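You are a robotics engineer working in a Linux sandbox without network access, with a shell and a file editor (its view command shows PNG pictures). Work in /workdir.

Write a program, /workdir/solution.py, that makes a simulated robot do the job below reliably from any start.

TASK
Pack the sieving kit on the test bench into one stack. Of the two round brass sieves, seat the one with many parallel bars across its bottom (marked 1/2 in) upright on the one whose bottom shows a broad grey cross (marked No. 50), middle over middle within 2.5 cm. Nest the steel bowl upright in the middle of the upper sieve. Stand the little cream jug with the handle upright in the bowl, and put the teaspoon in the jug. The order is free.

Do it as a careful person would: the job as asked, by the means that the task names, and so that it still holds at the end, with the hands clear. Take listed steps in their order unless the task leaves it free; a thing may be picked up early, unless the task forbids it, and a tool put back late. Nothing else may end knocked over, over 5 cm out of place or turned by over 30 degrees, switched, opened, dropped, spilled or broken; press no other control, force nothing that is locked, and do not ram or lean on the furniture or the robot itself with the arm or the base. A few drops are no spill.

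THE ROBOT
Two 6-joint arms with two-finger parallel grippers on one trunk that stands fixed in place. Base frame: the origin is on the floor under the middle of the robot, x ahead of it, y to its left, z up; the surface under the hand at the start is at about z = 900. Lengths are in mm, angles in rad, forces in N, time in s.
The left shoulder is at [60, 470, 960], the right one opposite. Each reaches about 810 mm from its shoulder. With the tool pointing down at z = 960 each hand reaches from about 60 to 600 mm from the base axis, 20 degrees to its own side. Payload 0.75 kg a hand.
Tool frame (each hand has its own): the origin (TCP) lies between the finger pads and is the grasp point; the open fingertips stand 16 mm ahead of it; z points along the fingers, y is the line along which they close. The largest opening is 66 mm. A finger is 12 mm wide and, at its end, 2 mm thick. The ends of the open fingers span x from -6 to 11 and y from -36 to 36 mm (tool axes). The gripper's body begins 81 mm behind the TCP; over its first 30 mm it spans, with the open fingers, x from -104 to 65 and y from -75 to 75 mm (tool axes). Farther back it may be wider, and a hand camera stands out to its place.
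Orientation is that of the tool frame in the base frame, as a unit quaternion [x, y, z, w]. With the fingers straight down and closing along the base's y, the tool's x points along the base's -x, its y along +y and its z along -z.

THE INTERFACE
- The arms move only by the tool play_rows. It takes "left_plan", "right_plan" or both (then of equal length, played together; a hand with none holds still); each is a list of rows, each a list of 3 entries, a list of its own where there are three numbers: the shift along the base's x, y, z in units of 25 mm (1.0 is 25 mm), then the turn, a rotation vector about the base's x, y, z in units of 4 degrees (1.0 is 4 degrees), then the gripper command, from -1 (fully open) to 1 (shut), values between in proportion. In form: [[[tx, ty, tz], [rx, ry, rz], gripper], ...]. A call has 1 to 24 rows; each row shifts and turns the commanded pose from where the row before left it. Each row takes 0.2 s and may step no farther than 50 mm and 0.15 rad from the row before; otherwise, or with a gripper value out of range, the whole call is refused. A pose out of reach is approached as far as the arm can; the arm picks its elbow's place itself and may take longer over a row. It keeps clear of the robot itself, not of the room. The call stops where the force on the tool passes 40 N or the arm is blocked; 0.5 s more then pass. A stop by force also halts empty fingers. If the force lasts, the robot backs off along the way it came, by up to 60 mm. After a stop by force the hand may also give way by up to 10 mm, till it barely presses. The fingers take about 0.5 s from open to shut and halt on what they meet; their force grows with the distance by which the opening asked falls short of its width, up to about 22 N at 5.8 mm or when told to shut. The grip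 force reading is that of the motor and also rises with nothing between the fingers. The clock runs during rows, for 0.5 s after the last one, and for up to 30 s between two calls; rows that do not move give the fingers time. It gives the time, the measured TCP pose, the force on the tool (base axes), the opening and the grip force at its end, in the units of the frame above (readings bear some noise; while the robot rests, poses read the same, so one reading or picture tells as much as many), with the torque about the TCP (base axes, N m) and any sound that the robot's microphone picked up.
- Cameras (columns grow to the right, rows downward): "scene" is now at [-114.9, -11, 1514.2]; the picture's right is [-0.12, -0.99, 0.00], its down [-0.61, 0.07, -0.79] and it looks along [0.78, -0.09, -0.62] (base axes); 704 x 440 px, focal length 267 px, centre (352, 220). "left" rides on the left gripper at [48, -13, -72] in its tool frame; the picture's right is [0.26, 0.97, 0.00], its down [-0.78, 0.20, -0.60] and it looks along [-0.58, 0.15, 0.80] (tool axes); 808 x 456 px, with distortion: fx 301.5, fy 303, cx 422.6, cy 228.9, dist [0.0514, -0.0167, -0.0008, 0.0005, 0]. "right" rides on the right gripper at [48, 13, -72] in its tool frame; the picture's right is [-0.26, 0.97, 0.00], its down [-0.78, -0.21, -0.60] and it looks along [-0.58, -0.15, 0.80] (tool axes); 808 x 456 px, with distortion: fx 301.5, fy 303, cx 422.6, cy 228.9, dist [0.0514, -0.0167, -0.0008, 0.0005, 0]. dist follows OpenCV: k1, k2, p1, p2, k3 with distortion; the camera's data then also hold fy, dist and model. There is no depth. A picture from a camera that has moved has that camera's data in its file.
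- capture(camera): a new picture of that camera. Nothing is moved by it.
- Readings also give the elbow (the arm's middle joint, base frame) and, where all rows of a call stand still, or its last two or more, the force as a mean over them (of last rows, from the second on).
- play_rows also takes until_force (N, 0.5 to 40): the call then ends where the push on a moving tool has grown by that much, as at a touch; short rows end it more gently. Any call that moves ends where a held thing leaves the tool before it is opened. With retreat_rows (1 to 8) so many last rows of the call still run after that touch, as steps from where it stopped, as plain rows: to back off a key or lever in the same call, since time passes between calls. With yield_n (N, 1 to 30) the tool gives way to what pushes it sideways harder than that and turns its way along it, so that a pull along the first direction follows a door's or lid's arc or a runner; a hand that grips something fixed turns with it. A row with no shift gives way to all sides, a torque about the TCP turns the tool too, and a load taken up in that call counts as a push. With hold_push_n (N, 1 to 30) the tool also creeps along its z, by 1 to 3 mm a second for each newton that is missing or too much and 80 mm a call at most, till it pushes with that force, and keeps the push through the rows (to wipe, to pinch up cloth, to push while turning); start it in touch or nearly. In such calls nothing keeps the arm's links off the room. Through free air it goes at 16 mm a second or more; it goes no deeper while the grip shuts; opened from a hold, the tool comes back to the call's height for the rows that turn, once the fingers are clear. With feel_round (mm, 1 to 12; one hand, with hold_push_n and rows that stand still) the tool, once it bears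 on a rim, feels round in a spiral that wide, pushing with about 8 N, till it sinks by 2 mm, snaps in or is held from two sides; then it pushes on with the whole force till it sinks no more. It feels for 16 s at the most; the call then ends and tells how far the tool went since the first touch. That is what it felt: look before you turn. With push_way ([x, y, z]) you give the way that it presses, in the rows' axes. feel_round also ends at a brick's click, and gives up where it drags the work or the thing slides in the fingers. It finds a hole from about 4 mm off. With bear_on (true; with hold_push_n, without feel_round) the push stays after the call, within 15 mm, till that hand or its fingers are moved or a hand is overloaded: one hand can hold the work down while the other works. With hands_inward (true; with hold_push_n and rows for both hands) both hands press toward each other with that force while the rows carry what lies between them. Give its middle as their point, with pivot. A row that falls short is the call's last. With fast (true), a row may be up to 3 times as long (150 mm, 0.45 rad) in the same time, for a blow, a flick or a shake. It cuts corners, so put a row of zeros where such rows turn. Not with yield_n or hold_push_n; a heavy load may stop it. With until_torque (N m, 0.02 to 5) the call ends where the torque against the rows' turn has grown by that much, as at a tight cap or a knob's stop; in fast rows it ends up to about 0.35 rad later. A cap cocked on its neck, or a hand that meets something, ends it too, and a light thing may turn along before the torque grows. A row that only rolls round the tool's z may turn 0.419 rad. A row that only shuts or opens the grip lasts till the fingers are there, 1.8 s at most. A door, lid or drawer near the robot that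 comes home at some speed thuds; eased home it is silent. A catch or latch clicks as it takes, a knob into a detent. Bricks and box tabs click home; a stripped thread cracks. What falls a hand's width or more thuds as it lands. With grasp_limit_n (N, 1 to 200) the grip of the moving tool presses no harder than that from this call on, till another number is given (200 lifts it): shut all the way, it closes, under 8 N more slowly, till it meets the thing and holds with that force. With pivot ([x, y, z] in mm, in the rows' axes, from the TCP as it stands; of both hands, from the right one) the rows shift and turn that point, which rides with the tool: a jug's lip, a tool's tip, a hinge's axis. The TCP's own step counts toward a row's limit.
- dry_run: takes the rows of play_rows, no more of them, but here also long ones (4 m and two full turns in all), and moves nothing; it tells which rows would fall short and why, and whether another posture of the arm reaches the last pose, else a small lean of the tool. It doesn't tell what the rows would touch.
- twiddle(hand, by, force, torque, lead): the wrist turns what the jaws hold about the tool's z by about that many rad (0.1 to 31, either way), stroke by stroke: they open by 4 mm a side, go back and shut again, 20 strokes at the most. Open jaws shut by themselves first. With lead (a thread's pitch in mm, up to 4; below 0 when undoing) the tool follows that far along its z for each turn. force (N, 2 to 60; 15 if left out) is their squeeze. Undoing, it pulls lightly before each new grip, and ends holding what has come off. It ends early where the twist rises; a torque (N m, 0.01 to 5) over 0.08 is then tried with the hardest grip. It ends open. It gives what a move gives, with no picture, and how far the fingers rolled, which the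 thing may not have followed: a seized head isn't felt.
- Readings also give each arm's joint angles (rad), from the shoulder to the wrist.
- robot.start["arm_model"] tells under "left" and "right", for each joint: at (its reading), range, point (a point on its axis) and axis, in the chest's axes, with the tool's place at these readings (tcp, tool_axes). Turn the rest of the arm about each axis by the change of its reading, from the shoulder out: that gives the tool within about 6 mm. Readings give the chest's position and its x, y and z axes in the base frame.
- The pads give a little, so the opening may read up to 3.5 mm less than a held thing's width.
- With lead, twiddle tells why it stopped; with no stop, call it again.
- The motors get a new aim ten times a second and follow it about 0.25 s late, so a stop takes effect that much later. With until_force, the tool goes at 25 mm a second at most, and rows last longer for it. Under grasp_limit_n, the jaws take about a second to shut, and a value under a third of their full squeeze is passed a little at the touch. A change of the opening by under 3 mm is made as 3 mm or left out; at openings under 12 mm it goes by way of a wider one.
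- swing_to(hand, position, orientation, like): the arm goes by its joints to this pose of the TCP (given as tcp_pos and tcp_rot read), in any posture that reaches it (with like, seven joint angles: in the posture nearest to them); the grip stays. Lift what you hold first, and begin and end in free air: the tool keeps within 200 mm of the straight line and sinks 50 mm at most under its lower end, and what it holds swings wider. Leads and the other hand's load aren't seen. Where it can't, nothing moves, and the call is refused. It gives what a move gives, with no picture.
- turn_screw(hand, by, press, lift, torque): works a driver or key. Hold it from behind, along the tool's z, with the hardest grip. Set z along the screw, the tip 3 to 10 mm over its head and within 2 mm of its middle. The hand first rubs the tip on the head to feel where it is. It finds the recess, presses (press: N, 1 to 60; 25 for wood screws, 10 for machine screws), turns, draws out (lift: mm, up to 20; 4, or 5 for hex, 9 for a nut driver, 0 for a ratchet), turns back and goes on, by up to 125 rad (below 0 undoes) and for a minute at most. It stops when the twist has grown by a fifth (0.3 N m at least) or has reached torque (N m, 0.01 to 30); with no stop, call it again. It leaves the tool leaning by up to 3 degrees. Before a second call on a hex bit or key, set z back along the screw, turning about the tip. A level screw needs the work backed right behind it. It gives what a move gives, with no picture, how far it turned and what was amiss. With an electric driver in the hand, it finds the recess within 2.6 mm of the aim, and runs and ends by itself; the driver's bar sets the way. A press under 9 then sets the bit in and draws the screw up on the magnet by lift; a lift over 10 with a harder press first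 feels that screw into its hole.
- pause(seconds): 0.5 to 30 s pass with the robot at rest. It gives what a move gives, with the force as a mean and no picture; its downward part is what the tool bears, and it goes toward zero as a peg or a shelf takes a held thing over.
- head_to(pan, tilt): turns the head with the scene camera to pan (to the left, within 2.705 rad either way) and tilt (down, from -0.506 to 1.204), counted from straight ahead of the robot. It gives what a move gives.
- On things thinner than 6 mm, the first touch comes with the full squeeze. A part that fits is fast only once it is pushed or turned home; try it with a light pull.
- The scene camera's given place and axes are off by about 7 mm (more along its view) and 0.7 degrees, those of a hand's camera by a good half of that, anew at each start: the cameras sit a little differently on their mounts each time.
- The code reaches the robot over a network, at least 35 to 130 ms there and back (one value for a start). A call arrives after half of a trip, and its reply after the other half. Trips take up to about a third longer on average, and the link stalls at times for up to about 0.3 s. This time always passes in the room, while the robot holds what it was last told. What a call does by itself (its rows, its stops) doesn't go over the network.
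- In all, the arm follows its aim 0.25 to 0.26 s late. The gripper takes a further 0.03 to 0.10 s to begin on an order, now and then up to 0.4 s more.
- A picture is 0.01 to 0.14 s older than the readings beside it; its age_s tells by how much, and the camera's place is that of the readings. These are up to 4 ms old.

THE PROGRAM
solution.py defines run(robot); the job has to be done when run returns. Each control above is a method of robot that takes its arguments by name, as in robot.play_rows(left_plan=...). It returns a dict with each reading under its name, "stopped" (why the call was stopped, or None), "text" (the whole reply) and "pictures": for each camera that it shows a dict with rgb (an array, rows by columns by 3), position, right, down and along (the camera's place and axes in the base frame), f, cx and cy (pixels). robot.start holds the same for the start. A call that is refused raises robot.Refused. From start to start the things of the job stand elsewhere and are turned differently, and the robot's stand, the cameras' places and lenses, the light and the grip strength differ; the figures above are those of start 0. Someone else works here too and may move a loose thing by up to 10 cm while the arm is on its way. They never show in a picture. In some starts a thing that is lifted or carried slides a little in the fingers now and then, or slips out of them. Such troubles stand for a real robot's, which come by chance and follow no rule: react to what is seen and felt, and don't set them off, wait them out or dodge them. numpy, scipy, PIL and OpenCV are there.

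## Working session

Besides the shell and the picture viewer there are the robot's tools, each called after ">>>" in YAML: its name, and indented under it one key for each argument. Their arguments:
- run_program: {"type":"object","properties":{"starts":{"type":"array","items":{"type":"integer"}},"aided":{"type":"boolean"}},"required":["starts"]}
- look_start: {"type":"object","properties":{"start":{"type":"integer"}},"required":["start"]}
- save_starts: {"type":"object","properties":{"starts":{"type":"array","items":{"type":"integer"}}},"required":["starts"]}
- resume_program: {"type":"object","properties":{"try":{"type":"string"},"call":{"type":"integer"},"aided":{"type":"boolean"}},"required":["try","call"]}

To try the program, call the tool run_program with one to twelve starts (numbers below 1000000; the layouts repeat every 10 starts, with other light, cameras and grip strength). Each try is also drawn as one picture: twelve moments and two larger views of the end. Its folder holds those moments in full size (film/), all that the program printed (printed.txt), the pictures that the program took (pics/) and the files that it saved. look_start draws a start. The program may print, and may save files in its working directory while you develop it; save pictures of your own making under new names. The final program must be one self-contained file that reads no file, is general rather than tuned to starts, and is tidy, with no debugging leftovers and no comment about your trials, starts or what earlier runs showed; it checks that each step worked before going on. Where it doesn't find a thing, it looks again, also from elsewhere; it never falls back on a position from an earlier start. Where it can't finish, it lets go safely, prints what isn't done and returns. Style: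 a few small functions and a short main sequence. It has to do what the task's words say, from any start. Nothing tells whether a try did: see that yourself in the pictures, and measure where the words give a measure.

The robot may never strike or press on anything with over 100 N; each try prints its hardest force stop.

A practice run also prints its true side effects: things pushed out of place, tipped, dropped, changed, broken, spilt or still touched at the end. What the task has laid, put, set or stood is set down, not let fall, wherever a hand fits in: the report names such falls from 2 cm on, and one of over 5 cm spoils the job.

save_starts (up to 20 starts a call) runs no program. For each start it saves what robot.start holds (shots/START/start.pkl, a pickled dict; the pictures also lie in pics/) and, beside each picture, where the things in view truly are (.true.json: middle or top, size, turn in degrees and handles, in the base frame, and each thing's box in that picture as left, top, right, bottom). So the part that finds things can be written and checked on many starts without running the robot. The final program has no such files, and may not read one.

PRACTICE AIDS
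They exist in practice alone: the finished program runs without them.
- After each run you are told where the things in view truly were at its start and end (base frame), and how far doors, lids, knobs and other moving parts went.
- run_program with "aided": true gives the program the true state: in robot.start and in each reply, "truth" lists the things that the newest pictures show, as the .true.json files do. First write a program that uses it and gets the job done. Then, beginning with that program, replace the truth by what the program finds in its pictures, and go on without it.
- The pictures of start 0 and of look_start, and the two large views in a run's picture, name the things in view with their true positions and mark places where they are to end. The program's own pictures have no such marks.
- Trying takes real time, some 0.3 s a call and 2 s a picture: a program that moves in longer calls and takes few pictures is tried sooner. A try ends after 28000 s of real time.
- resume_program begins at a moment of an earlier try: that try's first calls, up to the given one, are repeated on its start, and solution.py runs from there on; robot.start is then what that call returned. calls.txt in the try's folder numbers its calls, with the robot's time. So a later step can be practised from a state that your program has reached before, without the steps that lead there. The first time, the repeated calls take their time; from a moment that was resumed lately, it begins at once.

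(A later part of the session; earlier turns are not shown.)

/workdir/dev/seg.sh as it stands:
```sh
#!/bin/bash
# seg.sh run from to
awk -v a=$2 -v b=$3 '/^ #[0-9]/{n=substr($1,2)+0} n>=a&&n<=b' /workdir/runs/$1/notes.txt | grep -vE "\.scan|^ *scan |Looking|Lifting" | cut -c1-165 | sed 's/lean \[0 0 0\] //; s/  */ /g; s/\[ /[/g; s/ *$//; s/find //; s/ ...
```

>>> run_program:
  starts: [214,204,218]
  aided: true

```text
start 214: the program ran to its end; ended at 70 s after 52 calls; force stops 0; side effects: none; picture: runs/067_start214/film.png
truly, at the start (base frame, mm): test sieve middle [530.0, 260.0, 926.0], turned 0.0 degrees; test sieve middle [496.0, 23.0, 926.0], turned -87.0 degrees; weighing bowl middle [545.0, -297.0, 930.0], turned 0.0 degrees; creamer jug middle [512.0, -200.0, 937.0], turned 0.0 degrees; teaspoon middle [469.0, -138.0, 907.0], turned 180.0 degrees; pan of damp stone middle [510.0, 490.0, 952.0], turned -87.0 degrees; pan of damp stone middle [510.0, 490.0, 917.0], turned -90.0 degrees; tin of asphalt binder middle [510.0, 660.0, 927.0], turned 0.0 degrees; sample cup middle [660.0, 490.0, 955.0], turned 0.0 degrees; asphalt core middle [510.0, 770.0, 931.0], turned 0.0 degrees; sample oven power switch middle [606.0, 715.0, 957.0], turned to -12.0 degrees (shut -12.0, open 12.0)
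truly, at the end (base frame, mm): test sieve middle [530.0, 260.0, 926.0], turned 0.0 degrees; test sieve middle [496.0, 23.0, 926.0], turned -87.0 degrees; weighing bowl middle [546.0, -301.0, 930.0], turned 1.0 degrees; creamer jug middle [513.0, -205.0, 937.0], turned -1.0 degrees; teaspoon middle [512.0, -188.0, 967.0], turned -133.0 degrees; pan of damp stone middle [510.0, 490.0, 952.0], turned -87.0 degrees; pan of damp stone middle [510.0, 490.0, 917.0], turned -90.0 degrees; tin of asphalt binder middle [510.0, 660.0, 927.0], turned 0.0 degrees
truly, parts that move: sample oven power switch turns from -12 (shut) to 12 (open) degrees: -12 at the start, -12 to -12 on the way, -12 at the end; hot plate dial turns from 0 (shut) to 140 (open) degrees: 0 at the start, 0 to 0 on the way, 0 at the end; gauge plunger slides from 0 (shut) to 75 (open) mm: -0 at the start, -0 to -0 on the way, -0 at the end; bench balance tare key slides from 0 (shut) to 3 (open) mm: -0 at the start, -0 to -0 on the way, -0 at the end; bags drawer slides from 0 (shut) to 368 (open) mm: 0 at the start, 0 to 0 on the way, 0 at the end; discs drawer slides from 0 (shut) to 368 (open) mm: 0 at the start, 0 to 0 on the way, 0 at the end
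one.run.<locals>.End

start 204: the program ran to its end; ended at 67 s after 50 calls; force stops 0; side effects: none; picture: runs/067_start204/film.png
truly, at the start (base frame, mm): test sieve middle [530.0, 260.0, 926.0], turned 0.0 degrees; test sieve middle [496.0, 23.0, 926.0], turned -87.0 degrees; weighing bowl middle [545.0, -297.0, 930.0], turned 0.0 degrees; creamer jug middle [512.0, -200.0, 937.0], turned 0.0 degrees; teaspoon middle [469.0, -138.0, 907.0], turned 180.0 degrees; pan of damp stone middle [510.0, 490.0, 952.0], turned -87.0 degrees; pan of damp stone middle [510.0, 490.0, 917.0], turned -90.0 degrees; tin of asphalt binder middle [510.0, 660.0, 927.0], turned 0.0 degrees; sample cup middle [660.0, 490.0, 955.0], turned 0.0 degrees; asphalt core middle [510.0, 770.0, 931.0], turned 0.0 degrees; sample oven power switch middle [606.0, 715.0, 957.0], turned to -12.0 degrees (shut -12.0, open 12.0)
truly, at the end (base frame, mm): test sieve middle [530.0, 260.0, 926.0], turned 0.0 degrees; test sieve middle [496.0, 23.0, 926.0], turned -87.0 degrees; weighing bowl middle [545.0, -297.0, 930.0], turned 0.0 degrees; creamer jug middle [510.0, -201.0, 937.0], turned 2.0 degrees; teaspoon middle [514.0, -187.0, 968.0], turned -141.0 degrees; pan of damp stone middle [510.0, 490.0, 952.0], turned -87.0 degrees; pan of damp stone middle [510.0, 490.0, 917.0], turned -90.0 degrees; tin of asphalt binder middle [510.0, 660.0, 927.0], turned 0.0 degrees
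truly, parts that move: sample oven power switch turns from -12 (shut) to 12 (open) degrees: -12 at the start, -12 to -12 on the way, -12 at the end; hot plate dial turns from 0 (shut) to 140 (open) degrees: 0 at the start, 0 to 0 on the way, 0 at the end; gauge plunger slides from 0 (shut) to 75 (open) mm: -0 at the start, -0 to -0 on the way, -0 at the end; bench balance tare key slides from 0 (shut) to 3 (open) mm: -0 at the start, -0 to -0 on the way, -0 at the end; bags drawer slides from 0 (shut) to 368 (open) mm: 0 at the start, 0 to 0 on the way, 0 at the end; discs drawer slides from 0 (shut) to 368 (open) mm: 0 at the start, 0 to 0 on the way, 0 at the end
one.run.<locals>.End

start 218: the program ran to its end; ended at 79 s after 54 calls; force stops 0; side effects: none; picture: runs/067_start218/film.png
truly, at the start (base frame, mm): test sieve middle [422.0, 214.0, 926.0], turned -94.0 degrees; test sieve middle [395.0, -25.0, 926.0], turned -95.0 degrees; weighing bowl middle [389.0, -426.0, 930.0], turned -84.0 degrees; creamer jug middle [412.0, -250.0, 937.0], turned 0.0 degrees; teaspoon middle [410.0, -165.0, 907.0], turned 0.0 degrees; pan of damp stone middle [410.0, 440.0, 952.0], turned -87.0 degrees; pan of damp stone middle [410.0, 440.0, 917.0], turned -90.0 degrees; tin of asphalt binder middle [410.0, 610.0, 927.0], turned 0.0 degrees; sample cup middle [560.0, 440.0, 955.0], turned 0.0 degrees; sample oven power switch middle [506.0, 665.0, 957.0], turned to -12.0 degrees (shut -12.0, open 12.0); asphalt core middle [410.0, 720.0, 931.0], turned 0.0 degrees; sample oven door middle [495.0, 773.0, 1137.0], turned to 0.0 degrees (shut 0.0, open 110.0); gauge plunger middle [655.0, -100.0, 1093.0], slid to -0.0 (shut 0.0, open 75.0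); bench balance tare key middle [549.0, -455.0, 938.0], slid to -0.0 (shut 0.0, open 3.0)
truly, at the end (base frame, mm): test sieve middle [422.0, 214.0, 926.0], turned -94.0 degrees; test sieve middle [395.0, -25.0, 926.0], turned -95.0 degrees; weighing bowl middle [389.0, -426.0, 930.0], turned -84.0 degrees; creamer jug middle [412.0, -250.0, 937.0], turned 0.0 degrees; teaspoon middle [415.0, -236.0, 967.0], turned -142.0 degrees; pan of damp stone middle [410.0, 440.0, 952.0], turned -87.0 degrees; pan of damp stone middle [410.0, 440.0, 917.0], turned -90.0 degrees; tin of asphalt binder middle [410.0, 610.0, 927.0], turned 0.0 degrees; asphalt core middle [410.0, 720.0, 931.0], turned 0.0 degrees; sample cup middle [560.0, 440.0, 955.0], turned 0.0 degrees; sample oven power switch middle [506.0, 665.0, 957.0], turned to -12.0 degrees (shut -12.0, open 12.0); bench balance tare key middle [549.0, -455.0, 938.0], slid to -0.0 (shut 0.0, open 3.0); sample oven door middle [495.0, 773.0, 1137.0], turned to 0.0 degrees (shut 0.0, open 110.0)
truly, parts that move: sample oven power switch turns from -12 (shut) to 12 (open) degrees: -12 at the start, -12 to -12 on the way, -12 at the end; sample oven door turns from 0 (shut) to 110 (open) degrees: 0 at the start, 0 to 0 on the way, 0 at the end; gauge plunger slides from 0 (shut) to 75 (open) mm: -0 at the start, -0 to -0 on the way, -0 at the end; bench balance tare key slides from 0 (shut) to 3 (open) mm: -0 at the start, -0 to -0 on the way, -0 at the end; hot plate dial turns from 0 (shut) to 140 (open) degrees: 0 at the start, 0 to 0 on the way, 0 at the end; bags drawer slides from 0 (shut) to 368 (open) mm: 0 at the start, 0 to 0 on the way, 0 at the end
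one.run.<locals>.End
```

```bash
cd /workdir; cp dev/sol.py solution.py; for s in 214 204 218; do bash dev/seg.sh 067_start$s 17 80 | grep -E "PUSH|teaspoon|SETB|d \[0 0 0\]" | sed 's/ true.*tilt/ tilt/' | cut -c1-130; echo; done
```

```text
 [r21] teaspoon q0.76 [481 -137 900] d[-1 6 0] lean [0 0 180] ERR [12 1 0] tilt 0 yaw 180.0
 #25 r PUSH 3.3s [0 0 0] at [506 -139 925] F [6 6 14] gap 23.6
 #27 r PUSH 3.6s [0 0 0] at [504 -144 918] F [5 5 14] gap 14.8
 #28 r d [0 0 0] at [505 -144 918] F [0 0 9] gap 7.0
 pinched [s31, l32] teaspoon q0.44 [517 -180 1100] d[-6 8 0] lean [59 -47 -128] ERR [16 -2 0] tilt 79 yaw -134.0
 pinched [s34, l35] teaspoon q0.43 [522 -192 1070] d[0 1 -1] lean [62 -49 -128] ERR [16 -2 -1] tilt 82 yaw -134.0
 [s41, l42] teaspoon q0.54 [530 -194 981] d[5 0 3] lean [63 -47 -124] ERR [22 -3 2] tilt 81 yaw -135.0
 #43 r d [0 0 0] at [512 -215 1022] F [-1 -1 5] gap 29.2
 stands [s48, l49] teaspoon q0.30 [528 -205 963] lean [-103 -48 139] ERR [13 -11 -6] tilt 67 yaw -133.0

 [r20] teaspoon q0.78 [467 -128 900] d[0 5 0] lean [0 0 180] ERR [-2 10 0] tilt 0 yaw 180.0
 #24 r PUSH 3.3s [0 0 0] at [503 -139 924] F [9 7 14] gap 23.9
 #26 r PUSH 3.5s [0 0 0] at [502 -141 918] F [-8 -4 5] gap 13.8
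 #27 r d [0 0 0] at [502 -142 918] F [0 1 7] gap 7.0
 pinched [s30, l31] teaspoon q0.40 [499 -171 1100] d[-12 9 1] lean [59 -43 -125] ERR [-2 8 -3] tilt 78 yaw -130.0
 pinched [s33, l34] teaspoon q0.47 [510 -182 1072] d[2 1 2] lean [64 -47 -126] ERR [0 8 0] tilt 83 yaw -145.0
 [s39, l40] teaspoon q0.53 [507 -182 983] d[0 3 4] lean [65 -46 -126] ERR [1 10 2] tilt 82 yaw -146.0
 #41 r d [0 0 0] at [510 -216 1021] F [0 0 6] gap 29.0
 stands [s46, l47] teaspoon q0.46 [511 -174 957] lean [54 -36 -131] ERR [-7 7 -8] tilt 68 yaw -141.0

 [r21] teaspoon q0.76 [410 -146 900] d[-6 4 0] lean [0 0 1] ERR [0 19 0] tilt 0 yaw 0.0
 #24 r PUSH 3.4s [0 0 0] at [380 -171 916] F [-2 -1 11] gap 24.1
 #26 r PUSH 3.5s [0 0 0] at [379 -173 915] F [3 3 12] gap 13.7
 #27 r d [0 0 0] at [379 -174 915] F [-1 -2 10] gap 6.7
 pinched [s33, l34] teaspoon q0.38 [401 -225 1099] d[-1 -9 5] lean [64 -43 -123] ERR [-3 21 -4] tilt 80 yaw -144.0
 pinched [s37, l38] teaspoon q0.35 [404 -219 1066] d[1 -1 2] lean [61 -46 -126] ERR [-3 22 -1] tilt 80 yaw -145.0
 [s43, l44] teaspoon q0.33 [415 -216 980] d[10 2 2] lean [69 -43 -115] ERR [7 25 4] tilt 79 yaw -145.0
 #45 r d [0 0 0] at [403 -242 1012] F [0 2 7] gap 28.5
 stands [s50, l51] teaspoon q0.51 [416 -227 967] lean [-93 80 46] ERR [5 13 -4] tilt 65 yaw -142.0
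```

```bash
cd /workdir; cp dev/sol.py dev/sol_v10.py; cmp dev/sol.py solution.py && echo same; awk 'length>120{print FILENAME": "FNR": "length}' solution.py
```

```text
same
```

>>> run_program:
  starts: [220,221,222,223,224,225]

```text
start 220: the program ran to its end; ended at 253 s after 182 calls; force stops 0; side effects: creamer jug was let fall 3 cm into its place; picture: runs/068_start220/film.png
truly, at the start (base frame, mm): test sieve middle [447.0, 255.0, 926.0], turned 179.0 degrees; test sieve middle [450.0, 13.0, 926.0], turned 0.0 degrees; weighing bowl middle [445.0, -297.0, 930.0], turned 0.0 degrees; creamer jug middle [412.0, -200.0, 937.0], turned 0.0 degrees; teaspoon middle [410.0, -115.0, 907.0], turned 0.0 degrees; pan of damp stone middle [410.0, 490.0, 952.0], turned -87.0 degrees; pan of damp stone middle [410.0, 490.0, 917.0], turned -90.0 degrees; tin of asphalt binder middle [410.0, 660.0, 927.0], turned 0.0 degrees; sample cup middle [560.0, 490.0, 955.0], turned 0.0 degrees; sample oven power switch middle [506.0, 715.0, 957.0], turned to -12.0 degrees (shut -12.0, open 12.0); gauge plunger middle [655.0, -50.0, 1093.0], slid to -0.0 (shut 0.0, open 75.0); asphalt core middle [410.0, 770.0, 931.0], turned 0.0 degrees; bench balance tare key middle [549.0, -405.0, 938.0], slid to -0.0 (shut 0.0, open 3.0); sample oven door middle [495.0, 823.0, 1137.0], turned to 0.0 degrees (shut 0.0, open 110.0); hot plate dial middle [584.0, 235.0, 939.0], turned to 0.0 degrees (shut 0.0, open 140.0)
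truly, at the end (base frame, mm): test sieve middle [448.0, 42.0, 978.0], turned 152.0 degrees; test sieve middle [451.0, 43.0, 926.0], turned -2.0 degrees; weighing bowl middle [453.0, 40.0, 986.0], turned 4.0 degrees; creamer jug middle [454.0, 34.0, 997.0], turned 13.0 degrees; teaspoon middle [456.0, 25.0, 1022.0], turned 164.0 degrees; pan of damp stone middle [410.0, 490.0, 952.0], turned -87.0 degrees; pan of damp stone middle [410.0, 490.0, 917.0], turned -90.0 degrees; sample cup middle [560.0, 490.0, 955.0], turned 0.0 degrees; bench balance tare key middle [549.0, -405.0, 938.0], slid to -0.0 (shut 0.0, open 3.0)
truly, parts that move: sample oven power switch turns from -12 (shut) to 12 (open) degrees: -12 at the start, -12 to -12 on the way, -12 at the end; gauge plunger slides from 0 (shut) to 75 (open) mm: -0 at the start, -0 to -0 on the way, -0 at the end; bench balance tare key slides from 0 (shut) to 3 (open) mm: -0 at the start, -0 to -0 on the way, -0 at the end; sample oven door turns from 0 (shut) to 110 (open) degrees: 0 at the start, 0 to 0 on the way, 0 at the end; hot plate dial turns from 0 (shut) to 140 (open) degrees: 0 at the start, 0 to 0 on the way, 0 at the end; bags drawer slides from 0 (shut) to 368 (open) mm: 0 at the start, 0 to 0 on the way, 0 at the end
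Looking again: stopped in row 1 (left hand): the held thing left the tool; the commanded pose is now the measured one

start 221: the program ran to its end; ended at 248 s after 182 calls; force stops 0; side effects: none; picture: runs/068_start221/film.png
truly, at the start (base frame, mm): test sieve middle [427.0, 249.0, 926.0], turned 179.0 degrees; test sieve middle [430.0, 30.0, 926.0], turned 0.0 degrees; weighing bowl middle [400.0, -377.0, 930.0], turned -115.0 degrees; creamer jug middle [381.0, -224.0, 937.0], turned 3.0 degrees; teaspoon middle [410.0, -115.0, 907.0], turned 0.0 degrees; pan of damp stone middle [410.0, 490.0, 952.0], turned -87.0 degrees; pan of damp stone middle [410.0, 490.0, 917.0], turned -90.0 degrees; tin of asphalt binder middle [410.0, 660.0, 927.0], turned 0.0 degrees; sample cup middle [560.0, 490.0, 955.0], turned 0.0 degrees; asphalt core middle [410.0, 770.0, 931.0], turned 0.0 degrees; bench balance tare key middle [549.0, -405.0, 938.0], slid to -0.0 (shut 0.0, open 3.0); sample oven door middle [495.0, 823.0, 1137.0], turned to 0.0 degrees (shut 0.0, open 110.0); gauge plunger middle [655.0, -50.0, 1093.0], slid to -0.0 (shut 0.0, open 75.0); hot plate dial middle [584.0, 235.0, 939.0], turned to 0.0 degrees (shut 0.0, open 140.0)
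truly, at the end (base frame, mm): test sieve middle [427.0, 30.0, 978.0], turned 152.0 degrees; test sieve middle [430.0, 30.0, 926.0], turned 0.0 degrees; weighing bowl middle [428.0, 37.0, 986.0], turned -94.0 degrees; creamer jug middle [437.0, 43.0, 997.0], turned 23.0 degrees; teaspoon middle [431.0, 58.0, 1027.0], turned -97.0 degrees; pan of damp stone middle [410.0, 490.0, 952.0], turned -87.0 degrees; pan of damp stone middle [410.0, 490.0, 917.0], turned -90.0 degrees; tin of asphalt binder middle [410.0, 660.0, 927.0], turned 0.0 degrees; sample cup middle [560.0, 490.0, 955.0], turned 0.0 degrees; bench balance tare key middle [549.0, -405.0, 938.0], slid to -0.0 (shut 0.0, open 3.0); sample oven door middle [495.0, 823.0, 1137.0], turned to 0.0 degrees (shut 0.0, open 110.0)
truly, parts that move: bench balance tare key slides from 0 (shut) to 3 (open) mm: -0 at the start, -0 to -0 on the way, -0 at the end; sample oven door turns from 0 (shut) to 110 (open) degrees: 0 at the start, 0 to 0 on the way, 0 at the end; gauge plunger slides from 0 (shut) to 75 (open) mm: -0 at the start, -0 to -0 on the way, -0 at the end; hot plate dial turns from 0 (shut) to 140 (open) degrees: 0 at the start, 0 to 0 on the way, 0 at the end; bags drawer slides from 0 (shut) to 368 (open) mm: 0 at the start, 0 to 0 on the way, 0 at the end; sample oven power switch turns from -12 (shut) to 12 (open) degrees: -12 at the start, -12 to -12 on the way, -12 at the end
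Looking again: the fingers missed the bowl

start 222: the program ran to its end; ended at 256 s after 184 calls; force stops 0; side effects: none; picture: runs/068_start222/film.png
truly, at the start (base frame, mm): test sieve middle [480.0, 210.0, 926.0], turned 0.0 degrees; test sieve middle [442.0, -18.0, 926.0], turned -85.0 degrees; weighing bowl middle [438.0, -396.0, 930.0], turned 172.0 degrees; creamer jug middle [394.0, -242.0, 937.0], turned 98.0 degrees; teaspoon middle [460.0, -165.0, 907.0], turned 0.0 degrees; pan of damp stone middle [460.0, 440.0, 952.0], turned -87.0 degrees; pan of damp stone middle [460.0, 440.0, 917.0], turned -90.0 degrees; tin of asphalt binder middle [460.0, 610.0, 927.0], turned 0.0 degrees; asphalt core middle [460.0, 720.0, 931.0], turned 0.0 degrees; sample cup middle [610.0, 440.0, 955.0], turned 0.0 degrees; sample oven power switch middle [556.0, 665.0, 957.0], turned to -12.0 degrees (shut -12.0, open 12.0); sample oven door middle [545.0, 773.0, 1137.0], turned to 0.0 degrees (shut 0.0, open 110.0); gauge plunger middle [705.0, -100.0, 1093.0], slid to -0.0 (shut 0.0, open 75.0)
truly, at the end (base frame, mm): test sieve middle [446.0, -24.0, 978.0], turned -5.0 degrees; test sieve middle [442.0, -18.0, 926.0], turned -85.0 degrees; weighing bowl middle [444.0, -29.0, 986.0], turned -141.0 degrees; creamer jug middle [440.0, -17.0, 997.0], turned 91.0 degrees; teaspoon middle [456.0, -17.0, 1027.0], turned -136.0 degrees; pan of damp stone middle [460.0, 440.0, 952.0], turned -87.0 degrees; pan of damp stone middle [460.0, 440.0, 917.0], turned -90.0 degrees; tin of asphalt binder middle [460.0, 610.0, 927.0], turned 0.0 degrees; asphalt core middle [460.0, 720.0, 931.0], turned 0.0 degrees; bench balance tare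 key middle [599.0, -455.0, 938.0], slid to -0.0 (shut 0.0, open 3.0); sample oven power switch middle [556.0, 665.0, 957.0], turned to -12.0 degrees (shut -12.0, open 12.0); sample cup middle [610.0, 440.0, 955.0], turned 0.0 degrees; sample oven door middle [545.0, 773.0, 1137.0], turned to 0.0 degrees (shut 0.0, open 110.0)
truly, parts that move: sample oven power switch turns from -12 (shut) to 12 (open) degrees: -12 at the start, -12 to -12 on the way, -12 at the end; sample oven door turns from 0 (shut) to 110 (open) degrees: 0 at the start, 0 to 0 on the way, 0 at the end; gauge plunger slides from 0 (shut) to 75 (open) mm: -0 at the start, -0 to -0 on the way, -0 at the end; bench balance tare key slides from 0 (shut) to 3 (open) mm: -0 at the start, -0 to -0 on the way, -0 at the end; hot plate dial turns from 0 (shut) to 140 (open) degrees: 0 at the start, 0 to 0 on the way, 0 at the end; bags drawer slides from 0 (shut) to 368 (open) mm: 0 at the start, 0 to 0 on the way, 0 at the end
Looking again: the fingers missed the bowl

start 223: the program ran to its end; ended at 233 s after 160 calls; force stops 0; side effects: none; picture: runs/068_start223/film.png
truly, at the start (base frame, mm): test sieve middle [451.0, 265.0, 926.0], turned -89.0 degrees; test sieve middle [401.0, 28.0, 926.0], turned 98.0 degrees; weighing bowl middle [445.0, -297.0, 930.0], turned 0.0 degrees; creamer jug middle [412.0, -200.0, 937.0], turned 0.0 degrees; teaspoon middle [427.0, -114.0, 907.0], turned -2.0 degrees; gauge plunger middle [655.0, -50.0, 1093.0], slid to -0.0 (shut 0.0, open 75.0); hot plate dial middle [584.0, 235.0, 939.0], turned to 0.0 degrees (shut 0.0, open 140.0)
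truly, at the end (base frame, mm): test sieve middle [452.0, 12.0, 978.0], turned -119.0 degrees; test sieve middle [458.0, 15.0, 926.0], turned 98.0 degrees; weighing bowl middle [456.0, 11.0, 986.0], turned 21.0 degrees; creamer jug middle [463.0, 15.0, 997.0], turned 21.0 degrees; teaspoon middle [460.0, 24.0, 1022.0], turned -108.0 degrees; pan of damp stone middle [410.0, 490.0, 952.0], turned -87.0 degrees; pan of damp stone middle [410.0, 490.0, 917.0], turned -90.0 degrees; tin of asphalt binder middle [410.0, 660.0, 927.0], turned 0.0 degrees; sample cup middle [560.0, 490.0, 955.0], turned 0.0 degrees; bench balance tare key middle [549.0, -405.0, 938.0], slid to -0.0 (shut 0.0, open 3.0); sample oven door middle [495.0, 823.0, 1137.0], turned to 0.0 degrees (shut 0.0, open 110.0)
truly, parts that move: gauge plunger slides from 0 (shut) to 75 (open) mm: -0 at the start, -0 to -0 on the way, -0 at the end; hot plate dial turns from 0 (shut) to 140 (open) degrees: 0 at the start, 0 to 0 on the way, 0 at the end; sample oven power switch turns from -12 (shut) to 12 (open) degrees: -12 at the start, -12 to -12 on the way, -12 at the end; sample oven door turns from 0 (shut) to 110 (open) degrees: 0 at the start, 0 to 0 on the way, 0 at the end; bench balance tare key slides from 0 (shut) to 3 (open) mm: -0 at the start, -0 to -0 on the way, -0 at the end; bags drawer slides from 0 (shut) to 368 (open) mm: 0 at the start, 0 to 0 on the way, 0 at the end; discs drawer slides from 0 (shut) to 368 (open) mm: 0 at the start, 0 to 0 on the way, 0 at the end

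start 224: the program ran to its end; ended at 277 s after 196 calls; force stops 0; side effects: none; picture: runs/068_start224/film.png
truly, at the start (base frame, mm): test sieve middle [530.0, 260.0, 926.0], turned 0.0 degrees; test sieve middle [496.0, 23.0, 926.0], turned -87.0 degrees; weighing bowl middle [545.0, -297.0, 930.0], turned 0.0 degrees; creamer jug middle [512.0, -200.0, 937.0], turned 0.0 degrees; teaspoon middle [469.0, -138.0, 907.0], turned 180.0 degrees; pan of damp stone middle [510.0, 490.0, 952.0], turned -87.0 degrees; pan of damp stone middle [510.0, 490.0, 917.0], turned -90.0 degrees; tin of asphalt binder middle [510.0, 660.0, 927.0], turned 0.0 degrees; sample cup middle [660.0, 490.0, 955.0], turned 0.0 degrees; asphalt core middle [510.0, 770.0, 931.0], turned 0.0 degrees; sample oven power switch middle [606.0, 715.0, 957.0], turned to -12.0 degrees (shut -12.0, open 12.0)
truly, at the end (base frame, mm): test sieve middle [490.0, 23.0, 978.0], turned -29.0 degrees; test sieve middle [496.0, 23.0, 926.0], turned -87.0 degrees; weighing bowl middle [497.0, 24.0, 986.0], turned 12.0 degrees; creamer jug middle [503.0, 29.0, 997.0], turned 25.0 degrees; teaspoon middle [499.0, 38.0, 1022.0], turned -107.0 degrees; pan of damp stone middle [510.0, 490.0, 952.0], turned -87.0 degrees; pan of damp stone middle [510.0, 490.0, 917.0], turned -90.0 degrees; tin of asphalt binder middle [510.0, 660.0, 927.0], turned 0.0 degrees
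truly, parts that move: sample oven power switch turns from -12 (shut) to 12 (open) degrees: -12 at the start, -12 to -12 on the way, -12 at the end; hot plate dial turns from 0 (shut) to 140 (open) degrees: 0 at the start, 0 to 0 on the way, 0 at the end; gauge plunger slides from 0 (shut) to 75 (open) mm: -0 at the start, -0 to -0 on the way, -0 at the end; bench balance tare key slides from 0 (shut) to 3 (open) mm: -0 at the start, -0 to -0 on the way, -0 at the end; bags drawer slides from 0 (shut) to 368 (open) mm: 0 at the start, 0 to 0 on the way, 0 at the end; discs drawer slides from 0 (shut) to 368 (open) mm: 0 at the start, 0 to 0 on the way, 0 at the end
Looking again: the fingers missed the teaspoon

start 225: the program ran to its end; ended at 215 s after 156 calls; force stops 0; side effects: none; picture: runs/068_start225/film.png
truly, at the start (base frame, mm): test sieve middle [427.0, 200.0, 926.0], turned -90.0 degrees; test sieve middle [423.0, -19.0, 926.0], turned -89.0 degrees; weighing bowl middle [388.0, -403.0, 930.0], turned 41.0 degrees; creamer jug middle [412.0, -250.0, 937.0], turned 0.0 degrees; teaspoon middle [445.0, -174.0, 907.0], turned 171.0 degrees; pan of damp stone middle [410.0, 440.0, 952.0], turned -87.0 degrees; pan of damp stone middle [410.0, 440.0, 917.0], turned -90.0 degrees; tin of asphalt binder middle [410.0, 610.0, 927.0], turned 0.0 degrees; sample cup middle [560.0, 440.0, 955.0], turned 0.0 degrees; sample oven power switch middle [506.0, 665.0, 957.0], turned to -12.0 degrees (shut -12.0, open 12.0); asphalt core middle [410.0, 720.0, 931.0], turned 0.0 degrees; sample oven door middle [495.0, 773.0, 1137.0], turned to 0.0 degrees (shut 0.0, open 110.0); gauge plunger middle [655.0, -100.0, 1093.0], slid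 to -0.0 (shut 0.0, open 75.0); bench balance tare key middle [549.0, -455.0, 938.0], slid to -0.0 (shut 0.0, open 3.0)
truly, at the end (base frame, mm): test sieve middle [423.0, -23.0, 978.0], turned -131.0 degrees; test sieve middle [423.0, -19.0, 926.0], turned -89.0 degrees; weighing bowl middle [416.0, -18.0, 986.0], turned 95.0 degrees; creamer jug middle [424.0, -11.0, 997.0], turned 19.0 degrees; teaspoon middle [423.0, 5.0, 1029.0], turned -115.0 degrees; pan of damp stone middle [410.0, 440.0, 952.0], turned -87.0 degrees; pan of damp stone middle [410.0, 440.0, 917.0], turned -90.0 degrees; tin of asphalt binder middle [410.0, 610.0, 927.0], turned 0.0 degrees; bench balance tare key middle [549.0, -455.0, 938.0], slid to -0.0 (shut 0.0, open 3.0); asphalt core middle [410.0, 720.0, 931.0], turned 0.0 degrees; sample cup middle [560.0, 440.0, 955.0], turned 0.0 degrees; sample oven power switch middle [506.0, 665.0, 957.0], turned to -12.0 degrees (shut -12.0, open 12.0); sample oven door middle [495.0, 773.0, 1137.0], turned to 0.0 degrees (shut 0.0, open 110.0)
truly, parts that move: sample oven power switch turns from -12 (shut) to 12 (open) degrees: -12 at the start, -12 to -12 on the way, -12 at the end; sample oven door turns from 0 (shut) to 110 (open) degrees: 0 at the start, 0 to 0 on the way, 0 at the end; gauge plunger slides from 0 (shut) to 75 (open) mm: -0 at the start, -0 to -0 on the way, -0 at the end; bench balance tare key slides from 0 (shut) to 3 (open) mm: -0 at the start, -0 to -0 on the way, -0 at the end; hot plate dial turns from 0 (shut) to 140 (open) degrees: 0 at the start, 0 to 0 on the way, 0 at the end; bags drawer slides from 0 (shut) to 368 (open) mm: 0 at the start, 0 to 0 on the way, 0 at the end; discs drawer slides from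 0 (shut) to 368 (open) mm: 0 at the start, 0 to 0 on the way, 0 at the end
```

```bash
cd /workdir; cmp solution.py dev/sol.py && cmp solution.py dev/sol_v10.py && echo same; wc solution.py; ls -d runs/* 2>/dev/null | tail -10; ls
```

```text
same
  912  5553 43163 solution.py
runs/066_start214
runs/067_start204
runs/067_start214
runs/067_start218
runs/068_start220
runs/068_start221
runs/068_start222
runs/068_start223
runs/068_start224
runs/068_start225
dev
pics
runs
shots
solution.py
start0
```

```bash
cd /workdir; sed -n 1,420p solution.py
```

```text
"""Packs the sieving kit into one stack: spoon in jug, sieve on sieve, bowl in sieve, jug in bowl.

Each round begins with a look over the bench and does the first step that is still open.
Things are found by matching their outlines to the edges in a picture: roughly with the head's camera, then
closely with the camera of the hand that takes them. The head and the free hand watch each setting down.
A pose is a thing's foot (x, y, z), its lean (about x, about y) and its heading, in mm and rad.
"""
import copy
import itertools
from collections import namedtuple
from contextlib import suppress

import cv2
import numpy as np
from scipy.spatial.transform import Rotation as Rot

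BENCH = 900.0
UP = np.array([0.0, 0.0, 1.0])
DOWN = Rot.from_quat([0, 1, 0, 0])
REACH = 570.0  # comfortable distance from shoulder to wrist
WRIST = 200.0  # from wrist to TCP
RETREAT = 75.0  # how far a hand draws back after letting go
RNG = np.random.default_rng(0)


class Setback(Exception):
    """A step did not work and has to begin again with a new look."""


# Geometry

def heading(angle):
    return np.stack([np.cos(angle), np.sin(angle), 0 * angle], -1)


def bearing(vector):
    return np.arctan2(vector[1], vector[0])


def wrapped(angle):
    return (angle + np.pi) % (2 * np.pi) - np.pi


def apart(a, b):
    return np.linalg.norm(a[..., :2] - b[..., :2], axis=-1)


def upright(foot, way=0.0):
    return np.r_[foot[:3], 0, 0, way]


def raised(poses, height):
    return poses + upright(height * UP)


def leaning(poses):
    return Rot.from_rotvec(poses[..., 3:] * [1, 1, 0])


def attitude(poses):
    return leaning(poses) * Rot.from_rotvec(poses[..., 5:] * UP)


def posed(feet, turns):
    ways = 2 * np.arctan2(turns.as_quat()[..., 2:3], turns.as_quat()[..., 3:])
    return np.concatenate([feet, (turns * Rot.from_rotvec(-ways * UP)).as_rotvec()[..., :2], wrapped(ways)], -1)


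def placed(points, poses):
    return points @ attitude(poses).as_matrix().transpose(0, 2, 1) + poses[:, None, :3]


def tool(yaw, tilt=0.0, lean=0.0):
    """Fingers down, closing across yaw, tilted forward along yaw and leant to its left."""
    return Rot.from_euler('ZXY', [yaw, lean, -tilt]) * DOWN


def grid(pose, across, rises=(0,), leans=(0,), ways=(0,)):
    return pose + np.stack(np.meshgrid(across, across, rises, leans, leans, ways), -1).reshape(-1, 6)


# Pictures and outlines

def sample(image, pixels):
    flat = pixels.astype(np.float32).reshape(len(pixels), -1, 2)
    parts = [cv2.remap(image, flat[k:k + 30000], None, cv2.INTER_LINEAR) for k in range(0, len(flat), 30000)]
    return np.concatenate(parts).reshape(pixels.shape[:-1] + image.shape[2:])


def camera(picture):
    axes = np.array([picture['right'], picture['down'], picture['along']], float).T
    return np.array(picture['position'], float), axes


class View:
    """A picture with its camera, and the direction of its edges from coarse to fine."""

    def __init__(self, picture, eye, axes, blurs, hidden=()):
        self.rgb, self.eye, self.axes, self.blurs, self.hidden = picture['rgb'], eye, axes, blurs, hidden
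        self.focal = np.array([picture['f'], picture.get('fy', picture['f'])])
        self.centre = np.array([picture['cx'], picture['cy']])
        self.bend = picture.get('dist', (0, 0))[:2]
        self.tone = cv2.GaussianBlur(np.sqrt(self.rgb.astype(np.float32) / 255), (0, 0), 0.7)
        self.trace(self.tone)

    def trace(self, image):
        gx, gy = cv2.Sobel(image, -1, 1, 0) / 8, cv2.Sobel(image, -1, 0, 1) / 8
        field = np.dstack([(gx * gx - gy * gy).sum(2), (2 * gx * gy).sum(2)])
        field /= (gx * gx + gy * gy).sum(2, keepdims=True) + 0.02 ** 2
        for points in self.hidden:
            cv2.fillConvexPoly(field, cv2.convexHull(self.pixels(points).astype(np.int32)), (0, 0))
        coarse, medium, fine, stripes = (cv2.GaussianBlur(field, (0, 0), blur) for blur in self.blurs)
        self.edges = [coarse - stripes, medium - stripes, fine]

    def since(self, earlier):
        """This view with only the edges that an earlier one from nearly the same place lacks."""
        greys = [cv2.cvtColor(view.rgb, cv2.COLOR_RGB2GRAY) for view in (self, earlier)]
        flow = cv2.calcOpticalFlowFarneback(*greys, None, 0.5, 3, 41, 3, 5, 1.1, 0)
        view = copy.copy(self)
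        view.trace(self.tone - sample(earlier.tone, flow + np.dstack(np.indices(greys[0].shape)[::-1])))
        return view

    def pixels(self, points):
        local = (points - self.eye) @ self.axes
        flat = local[..., :2] / np.maximum(local[..., 2:], 1)
        r2 = np.minimum((flat * flat).sum(-1, keepdims=True), 3)
        return flat * (1 + self.bend[0] * r2 + self.bend[1] * r2 * r2) * self.focal + self.centre

    def beside(self, points, place):
        """How far the points lie from the line of sight to a place."""
        return np.linalg.norm(np.cross(points - place, place - self.eye), axis=-1) / np.linalg.norm(place - self.eye)

    def along(self, lines, level):
        """For each piece of the lines, how clearly an edge runs along it (-1 to 1)."""
        uv = self.pixels(lines)
        du, dv = np.moveaxis(np.diff(uv, axis=-2), -1, 0)
        edge = sample(self.edges[level], (uv[..., 1:, :] + uv[..., :-1, :]) / 2)
        return (edge[..., 0] * (dv * dv - du * du) - edge[..., 1] * 2 * du * dv) / (du * du + dv * dv + 1e-6)


def head_view(robot):
    picture = robot.capture(camera='scene')['pictures']['scene']
    return View(picture, *camera(picture), (2, 1.2, 0.7, 8))


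class Vessel:
    """A round thing, given by its radius over its height; its outline is the rim, two flanks and the foot.

    Flanks and foot count by the given weight, and more where they are seen from the side.
    The level is the foot's height in the finished stack.
    """
    swivel = 0

    def __init__(self, name, profile, flanks, level, wall=0):
        z, r = np.array(profile, float).T
        self.name, self.flanks, self.level, self.wall = name, flanks, level, wall
        self.height, self.rim, self.radius = z[-1], r[-1], r.max()
        self.z = np.linspace(0, self.height, 11)
        self.r = np.interp(self.z, z, r)
        self.slope = np.gradient(self.r, self.z)

    def match(self, view, poses, level):
        turn = leaning(poses).as_matrix()
        eye = np.einsum('nji,nj->ni', turn, view.eye - poses[:, :3])
        near, distance = np.arctan2(eye[:, 1:2], eye[:, :1]), np.hypot(eye[:, :1], eye[:, 1:2])
        graze = (self.r + self.slope * (eye[:, 2:] - self.z)) / distance
        half = np.arccos(np.clip(graze, -1, 1))
        sides = self.flanks + np.maximum(2.4 - 6 * np.abs(eye[:, 2:] - self.height) / distance, 0)
        flank = (np.abs(graze[:, 1:]) < 1) * sides * self.height / self.rim
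        curves = [(near + half, self.r, self.z, flank), (near - half, self.r, self.z, flank)]
        total = weight = 0
        for angle, r, z, share in curves + self.ends(near, half, eye[:, 2:], sides):
            points = heading(angle) * np.reshape(r, (-1, 1)) + UP * np.reshape(z, (-1, 1))
            total = total + (view.along(points @ turn.transpose(0, 2, 1) + poses[:, None, :3], level) * share).sum(1)
            weight = weight + share.sum(1)
        return total / weight

    def ends(self, near, half, eye_level, sides):
        rim = (near + np.linspace(-np.pi, np.pi, 49), self.rim - self.wall, self.height, np.ones((1, 48)))
        foot = (near + half[:, :1] * np.linspace(-1, 1, 17), self.r[0], 0, half[:, :1] * sides * np.ones(16))
        lip = (near + np.pi * np.linspace(0.5, 1.5, 25), self.rim, self.height, np.ones((1, 24)))
        return [rim, foot, lip] if self.wall else [rim, foot]


class Fallen(Vessel):
    """A vessel on its side. Its pose is that of the bench under its middle, headed like its mouth."""
    swivel = 0.1

    def match(self, view, poses, level):
        mouths = heading(poses[:, 5])
        feet = poses[:, :3] + self.radius * UP - self.height / 2 * mouths
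        facing = ((view.eye - feet) * mouths).sum(1) > self.height  # an open end has more edges to prove
        return super().match(view, np.c_[feet, np.pi / 2 * np.cross(UP, mouths)], level) + 0.1 * facing

    def ends(self, near, half, eye_level, sides):
        top, bottom = (near + turn + np.linspace(-1.3, 1.3, 13) for turn in (0, np.pi))
        inside, under, each = eye_level > self.height, eye_level < 0, np.full(12, 2.0)
        return [(top, self.rim, self.height, ~inside * each), (bottom, self.rim, self.height, inside * each),
                (top, self.rim - self.wall, self.height, 3 * inside * each),
                (top, self.r[0], 0, ~under * each), (bottom, self.r[0], 0, under * each)]


def stroke(start, end, side, count):
    return np.c_[np.linspace(start, end, count), np.full(count, side), np.full(count, 7)]


def oval(length, width, angles):
    return np.c_[46 + length * np.cos(angles), width * np.sin(angles), np.full(len(angles), 9)]


class Spoon:
    """The teaspoon, or the part of it behind a given point. Lying flat, its foot is under its middle."""
    name, swivel = 'teaspoon', 0.04
    edge = np.array([(19, 2.1, 13), (10, 1.8, 12), (2, 1.8, 10), (-6, 2, 9), (-14, 2.3, 8), (-22, 2.7, 7),
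                     (-30, 3.1, 6), (-38, 3.5, 6), (-46, 3.8, 5), (-55, 4.2, 5), (-63, 4.2, 4), (-68, 3.1, 3),
                     (-70, 0, 3)])
    middle, size = np.array([46, 0, 5.5]), np.array([24, 14.5, 5.5])  # of the scoop

    def __init__(self, behind):
        edge = self.edge[self.edge[:, 0] < behind]
        self.handle, self.whole = np.r_[edge, edge[-2::-1] * [1, -1, 1]], behind > self.middle[0]

    def scoop(self, eye):
        ray = (eye - self.middle) / self.size
        across = np.cross(ray, [1, 0, 0])
        axes = [axis / np.linalg.norm(axis) for axis in (np.cross(across, ray), across, ray)]
        return self.middle + self.size * (heading(np.linspace(-2.9, 2.9, 25)) @ axes)

    def match(self, view, poses, level):
        parts = [self.handle, self.scoop(attitude(poses[0]).inv().apply(view.eye - poses[0, :3]))][:1 + self.whole]
        scores = [view.along(placed(part, poses), level).mean(1) for part in parts]
        return (np.mean(scores, 0) + np.min(scores, 0)) / 2


class LyingSpoon(Spoon):
    """On the bench the handle has the same grey on both sides, which tells it from the wall of a sieve."""

    def match(self, view, poses, level):
        lines = [placed(stroke(-66, 10, side, 8), poses) for side in (12, -12)]
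        sides = np.array([sample(view.tone, view.pixels(line)) for line in lines])
        warmth = sides[..., :1] - sides[..., 2:]
        unlike = np.abs(sides[0] - sides[1]) / 2 + 2 * np.abs(warmth[0] - warmth[1]) + np.abs(warmth).mean(0) / 2
        return super().match(view, poses, level) - unlike.mean((1, 2))


CROSS = Vessel('No. 50 sieve', [(0, 100), (52, 100)], flanks=1.5, level=0)
BARS = Vessel('1/2 in sieve', [(0, 100), (52, 100)], flanks=0.7, level=52)
BOWL = Vessel('bowl', [(0, 50), (6, 58), (61, 77.5)], flanks=0.2, level=56)
BARREL = [(0, 26), (4, 28.5), (30, 31.7), (43, 31.5), (75, 27)]
JUG = Vessel('jug', BARREL, flanks=1, level=58, wall=2.5)
FALLEN = Fallen('fallen jug', BARREL, flanks=0.5, level=0, wall=2.5)
SPOON, STEM, HANDLE, LYING = Spoon(behind=70), Spoon(behind=30), Spoon(behind=-10), LyingSpoon(behind=70)
PINCH = np.array([[-40, 0, 7]])  # where the fingers hold the spoon
STACK = [(BARS, CROSS), (BOWL, BARS), (JUG, BOWL)]


# Finding things

def climb(score, start, spread, count=250, rounds=15):
    """Cross-entropy search for the best score(trials, level), from coarse edges to fine ones."""
    best = mean = start
    cov = np.diag(np.square(spread))
    for k in range(rounds):
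        trials = RNG.multivariate_normal(mean, cov, count)
        trials[0] = best
        scores = score(trials, 3 * k // rounds)
        elite = trials[np.argsort(-scores)[:count // 10]]
        best, mean, cov = elite[0], elite.mean(0), 0.3 * cov + 0.7 * np.cov(elite.T)
    return best, scores.max()


def peaks(poses, scores, count, distance):
    found = []
    while len(found) < count and len(poses):
        found.append(poses[scores.argmax()])
        keep = np.linalg.norm(poses[:, :3] - found[-1][:3], axis=1) > distance
        poses, scores = poses[keep], scores[keep]
    return found


def promising(score, poses, level):
    scores = np.concatenate([score(poses[k:k + 5000], level) for k in range(0, len(poses), 5000)])
    return peaks(poses, scores, 8, 10)


def best_fit(score, poses, spread):
    """Tries all the poses, refines the most promising ones and gives the best with its score."""
    return max((climb(score, start, spread) for start in promising(score, poses, 0)), key=lambda fit: fit[1])


def accepted(shape, pose, quality, least=0.2):
    if quality < least:
        raise Setback(f'the {shape.name} is not to be seen')
    return pose


def penalty(doubt):
    return 0.1 * np.tanh(doubt[:, :2].sum(1) / 20) + 0.005 * doubt[:, 2:].sum(1)


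def find(views, shape, guess, reach, stray=15, rise=8, lean=0.05, ways=(0,), least=0.2):
    """The pose within reach of the guess that fits the views best; stray, rise and lean are the guess's doubt."""
    def score(poses, level):
        doubt = np.square((poses - guess)[:, :5] / [stray, stray, rise, lean, lean])
        return np.mean([shape.match(view, poses, level) for view in views], 0) - penalty(doubt)

    rises = [-1.5 * rise, 0, 1.5 * rise] if rise > 5 else [0]
    leans = [-1.5 * lean, 0, 1.5 * lean] if lean > 0.05 else [0]
    poses = grid(guess, np.arange(-reach, reach + 1, 4 if len(leans) == 1 else 6), rises, leans, ways)
    return accepted(shape, *best_fit(score, poses, [5, 5, rise, lean, lean, shape.swivel]), least)


def bench_places(step, where, margin):
    poses = grid(upright(BENCH * UP), np.arange(-515, 610, step))
    poses = poses[(poses[:, 0] > 300) & (poses[:, 1] < 390)]
    for shape, pose in where.items():
        poses = poses[apart(poses, pose) > shape.radius + margin]
    return poses


def stack_places(middle, level):
    poses = grid(upright(np.r_[middle[:2], BENCH + level]), np.arange(-30, 31, 5))
    return poses[apart(poses, middle) < 31]


def scan(view, shape, places):
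    """The best of these places for the shape, with its score; those toward the bench's crowded back count less."""
    starts = promising(lambda poses, level: shape.match(view, poses, level), places, 1)
    poses = np.concatenate([grid(start, np.arange(-4, 5)) for start in starts])
    rays = poses - upright(view.eye)  # it may look a little nearer or farther than it is
    scores = np.max([shape.match(view, poses + share * rays, 2) for share in (-0.03, -0.015, 0, 0.015)], 0)
    best = np.argmax(scores - poses[:, 0] / 2000)
    return poses[best], scores[best]


def floor_contrast(view, sieve):
    """How much the sieve's bottom varies in broad patches: much for the cross or the bowl, little for bare bars."""
    floor = grid(upright(4 * UP), np.arange(-96, 97, 2))[:, :3].reshape(97, 97, 3)
    ray = view.eye - sieve[:3] - floor
    seen = (apart(floor, UP) < 88) & (apart(floor + ray * 48 / ray[..., 2:], UP) < 90)
    grey = np.log(sample(view.rgb, view.pixels(floor + sieve[:3])).mean(-1) + 5.0)
    broad = cv2.GaussianBlur(grey * seen, (0, 0), 3.5) / (cv2.GaussianBlur(1.0 * seen, (0, 0), 3.5) + 1e-6)
    return broad[seen].std()


def handle_way(view, jug):
    """The direction in which a loop of the jug's own colour stands out from it, else one in which the jug hides it."""
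    body = np.median(sample(view.rgb, view.pixels(jug[:3] + 45 * UP + 10 * heading(np.arange(7.0)))), 0)
    change = np.log((view.rgb + 8.0) / (body + 8))
    cream = np.exp(-(np.minimum(change.mean(2), 0) / 0.45) ** 2 - ((change[..., 0] - change[..., 2]) / 0.15) ** 2)
    loop = np.array([(38, 0, 60), (45, 0, 60), (51, 0, 55), (54, 0, 46), (54, 0, 36), (53, 0, 26), (46, 0, 20)])
    poses = grid(upright(jug), [0], ways=np.radians(np.arange(0, 360, 5)))
    points = placed(loop, poses)
    seen = sample(cream, view.pixels(points))
    stands_out = (seen - np.maximum(np.roll(seen, 4, 0), np.roll(seen, -4, 0))).clip(0) - 0.2
    clear = np.min([view.beside(points, jug[:3] + height * UP) for height in (25, 42, 58)], 0) > 38
    return poses[(stands_out * clear).sum(1).argmax(), 5]


def scan_sieves(view):
    """Both sieves with their scores, be they side by side or one on the other."""
    bench = bench_places(5, {}, 0)
    first, upper = scan(view, BARS, bench), scan(view, BARS, raised(bench, BARS.level))
    second = scan(view, CROSS, bench_places(5, {BARS: first[0]}, 85))
    lower = scan(view, CROSS, stack_places(upper[0], 0))
    if upper[1] + lower[1] > first[1] + second[1]:
        return lower, upper
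    return sorted([first, second], key=lambda fit: -floor_contrast(view, fit[0]))


def scan_vessels(view):
    """Where the four vessels stand, on the bench or on the stack."""
    where = {shape: accepted(shape, *fit) for shape, fit in zip((CROSS, BARS), scan_sieves(view))}
    filled = where[BARS][2] > BENCH + 1 and floor_contrast(view, where[BARS]) > 0.2
    for shape in (JUG, BOWL):
        loose = scan(view, shape, bench_places(5, where, shape.radius - 25))
        nested = scan(view, shape, stack_places(where[BARS], shape.level))
        where[shape] = accepted(shape, *(nested if filled and nested[1] > max(loose[1] - 0.15, 0.37) else loose))
    where[JUG][5] = handle_way(view, where[JUG])
    return where


def scan_spoon(view, where):
    """Likely places of the spoon: a line and an oval that are lighter or warmer than the plain bench round them."""
    ground = np.log(cv2.medianBlur(view.rgb, 21) + np.float32(8))
    change = np.log(cv2.GaussianBlur(view.rgb.astype(np.float32), (0, 0), 0.5) + 8) - ground
    warmth = cv2.GaussianBlur(change[..., 0] - change[..., 2], (0, 0), 0.7)
    shine = np.clip(np.maximum(change.mean(2) / 0.25, warmth / 0.15), 0, 1)
    marks = np.maximum(shine, np.clip(-change.mean(2) / 0.4, 0, 1))
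    scoop = np.r_[oval(17, 10, np.linspace(0, 5.65, 10)), stroke(36, 56, 0, 3)]
    around = np.r_[stroke(-66, 10, 13, 8), stroke(-66, 10, -13, 8), stroke(-100, -82, 0, 3),
                   oval(35, 24, np.linspace(-2.2, 2.2, 11))]
    places, found = bench_places(3.5, where, 8), []
    places = places[places[:, 0] > min(pose[0] - shape.radius for shape, pose in where.items()) - 15]
    for way in np.radians(np.arange(0, 360, 5)):
        def seen(image, points, poses):
            return sample(image, view.pixels(placed(points, upright(0 * UP, way)[None]) + poses[:, None, :3]))

        line = seen(shine, stroke(-66, 18, 0, 12), places).mean(1)
        best = np.argsort(-line)[:1500]
        poses = places[best] + upright(0 * UP, way)
        shade = seen(ground, around, poses)
        uneven = np.abs(shade - np.median(shade, 1, keepdims=True)).mean((1, 2))
        scores = line[best] + seen(shine, scoop, poses).mean(1) - 2 * seen(marks, around, poses).mean(1) - 2 * uneven
        found.append(np.c_[poses, scores][np.argsort(-scores)[:100]])
    found = np.concatenate(found)
    return peaks(found[:, :6], found[:, 6], 3, 60)


def scan_fallen(view, where):
    """Where the jug lies on its side, clear of the stack; None if it stands."""
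    standing, places = scan(view, JUG, where[JUG][None])[1], bench_places(8, {}, 0)
    if standing > 0.62 or seated(where[JUG], where[BOWL]):
        return None
    places = places[view.beside(places[:, :3] + FALLEN.radius * UP, where[BOWL][:3]) > 105]
    places = np.concatenate([places + upright(0 * UP, way) for way in np.radians(np.arange(0, 360, 15))])
    pose, quality = best_fit(lambda poses, level: FALLEN.match(view, poses, level), places, [5, 5, 0, 0, 0, 0.1])
    return accepted(FALLEN, pose, quality, 0.55) if quality > standing else None
```

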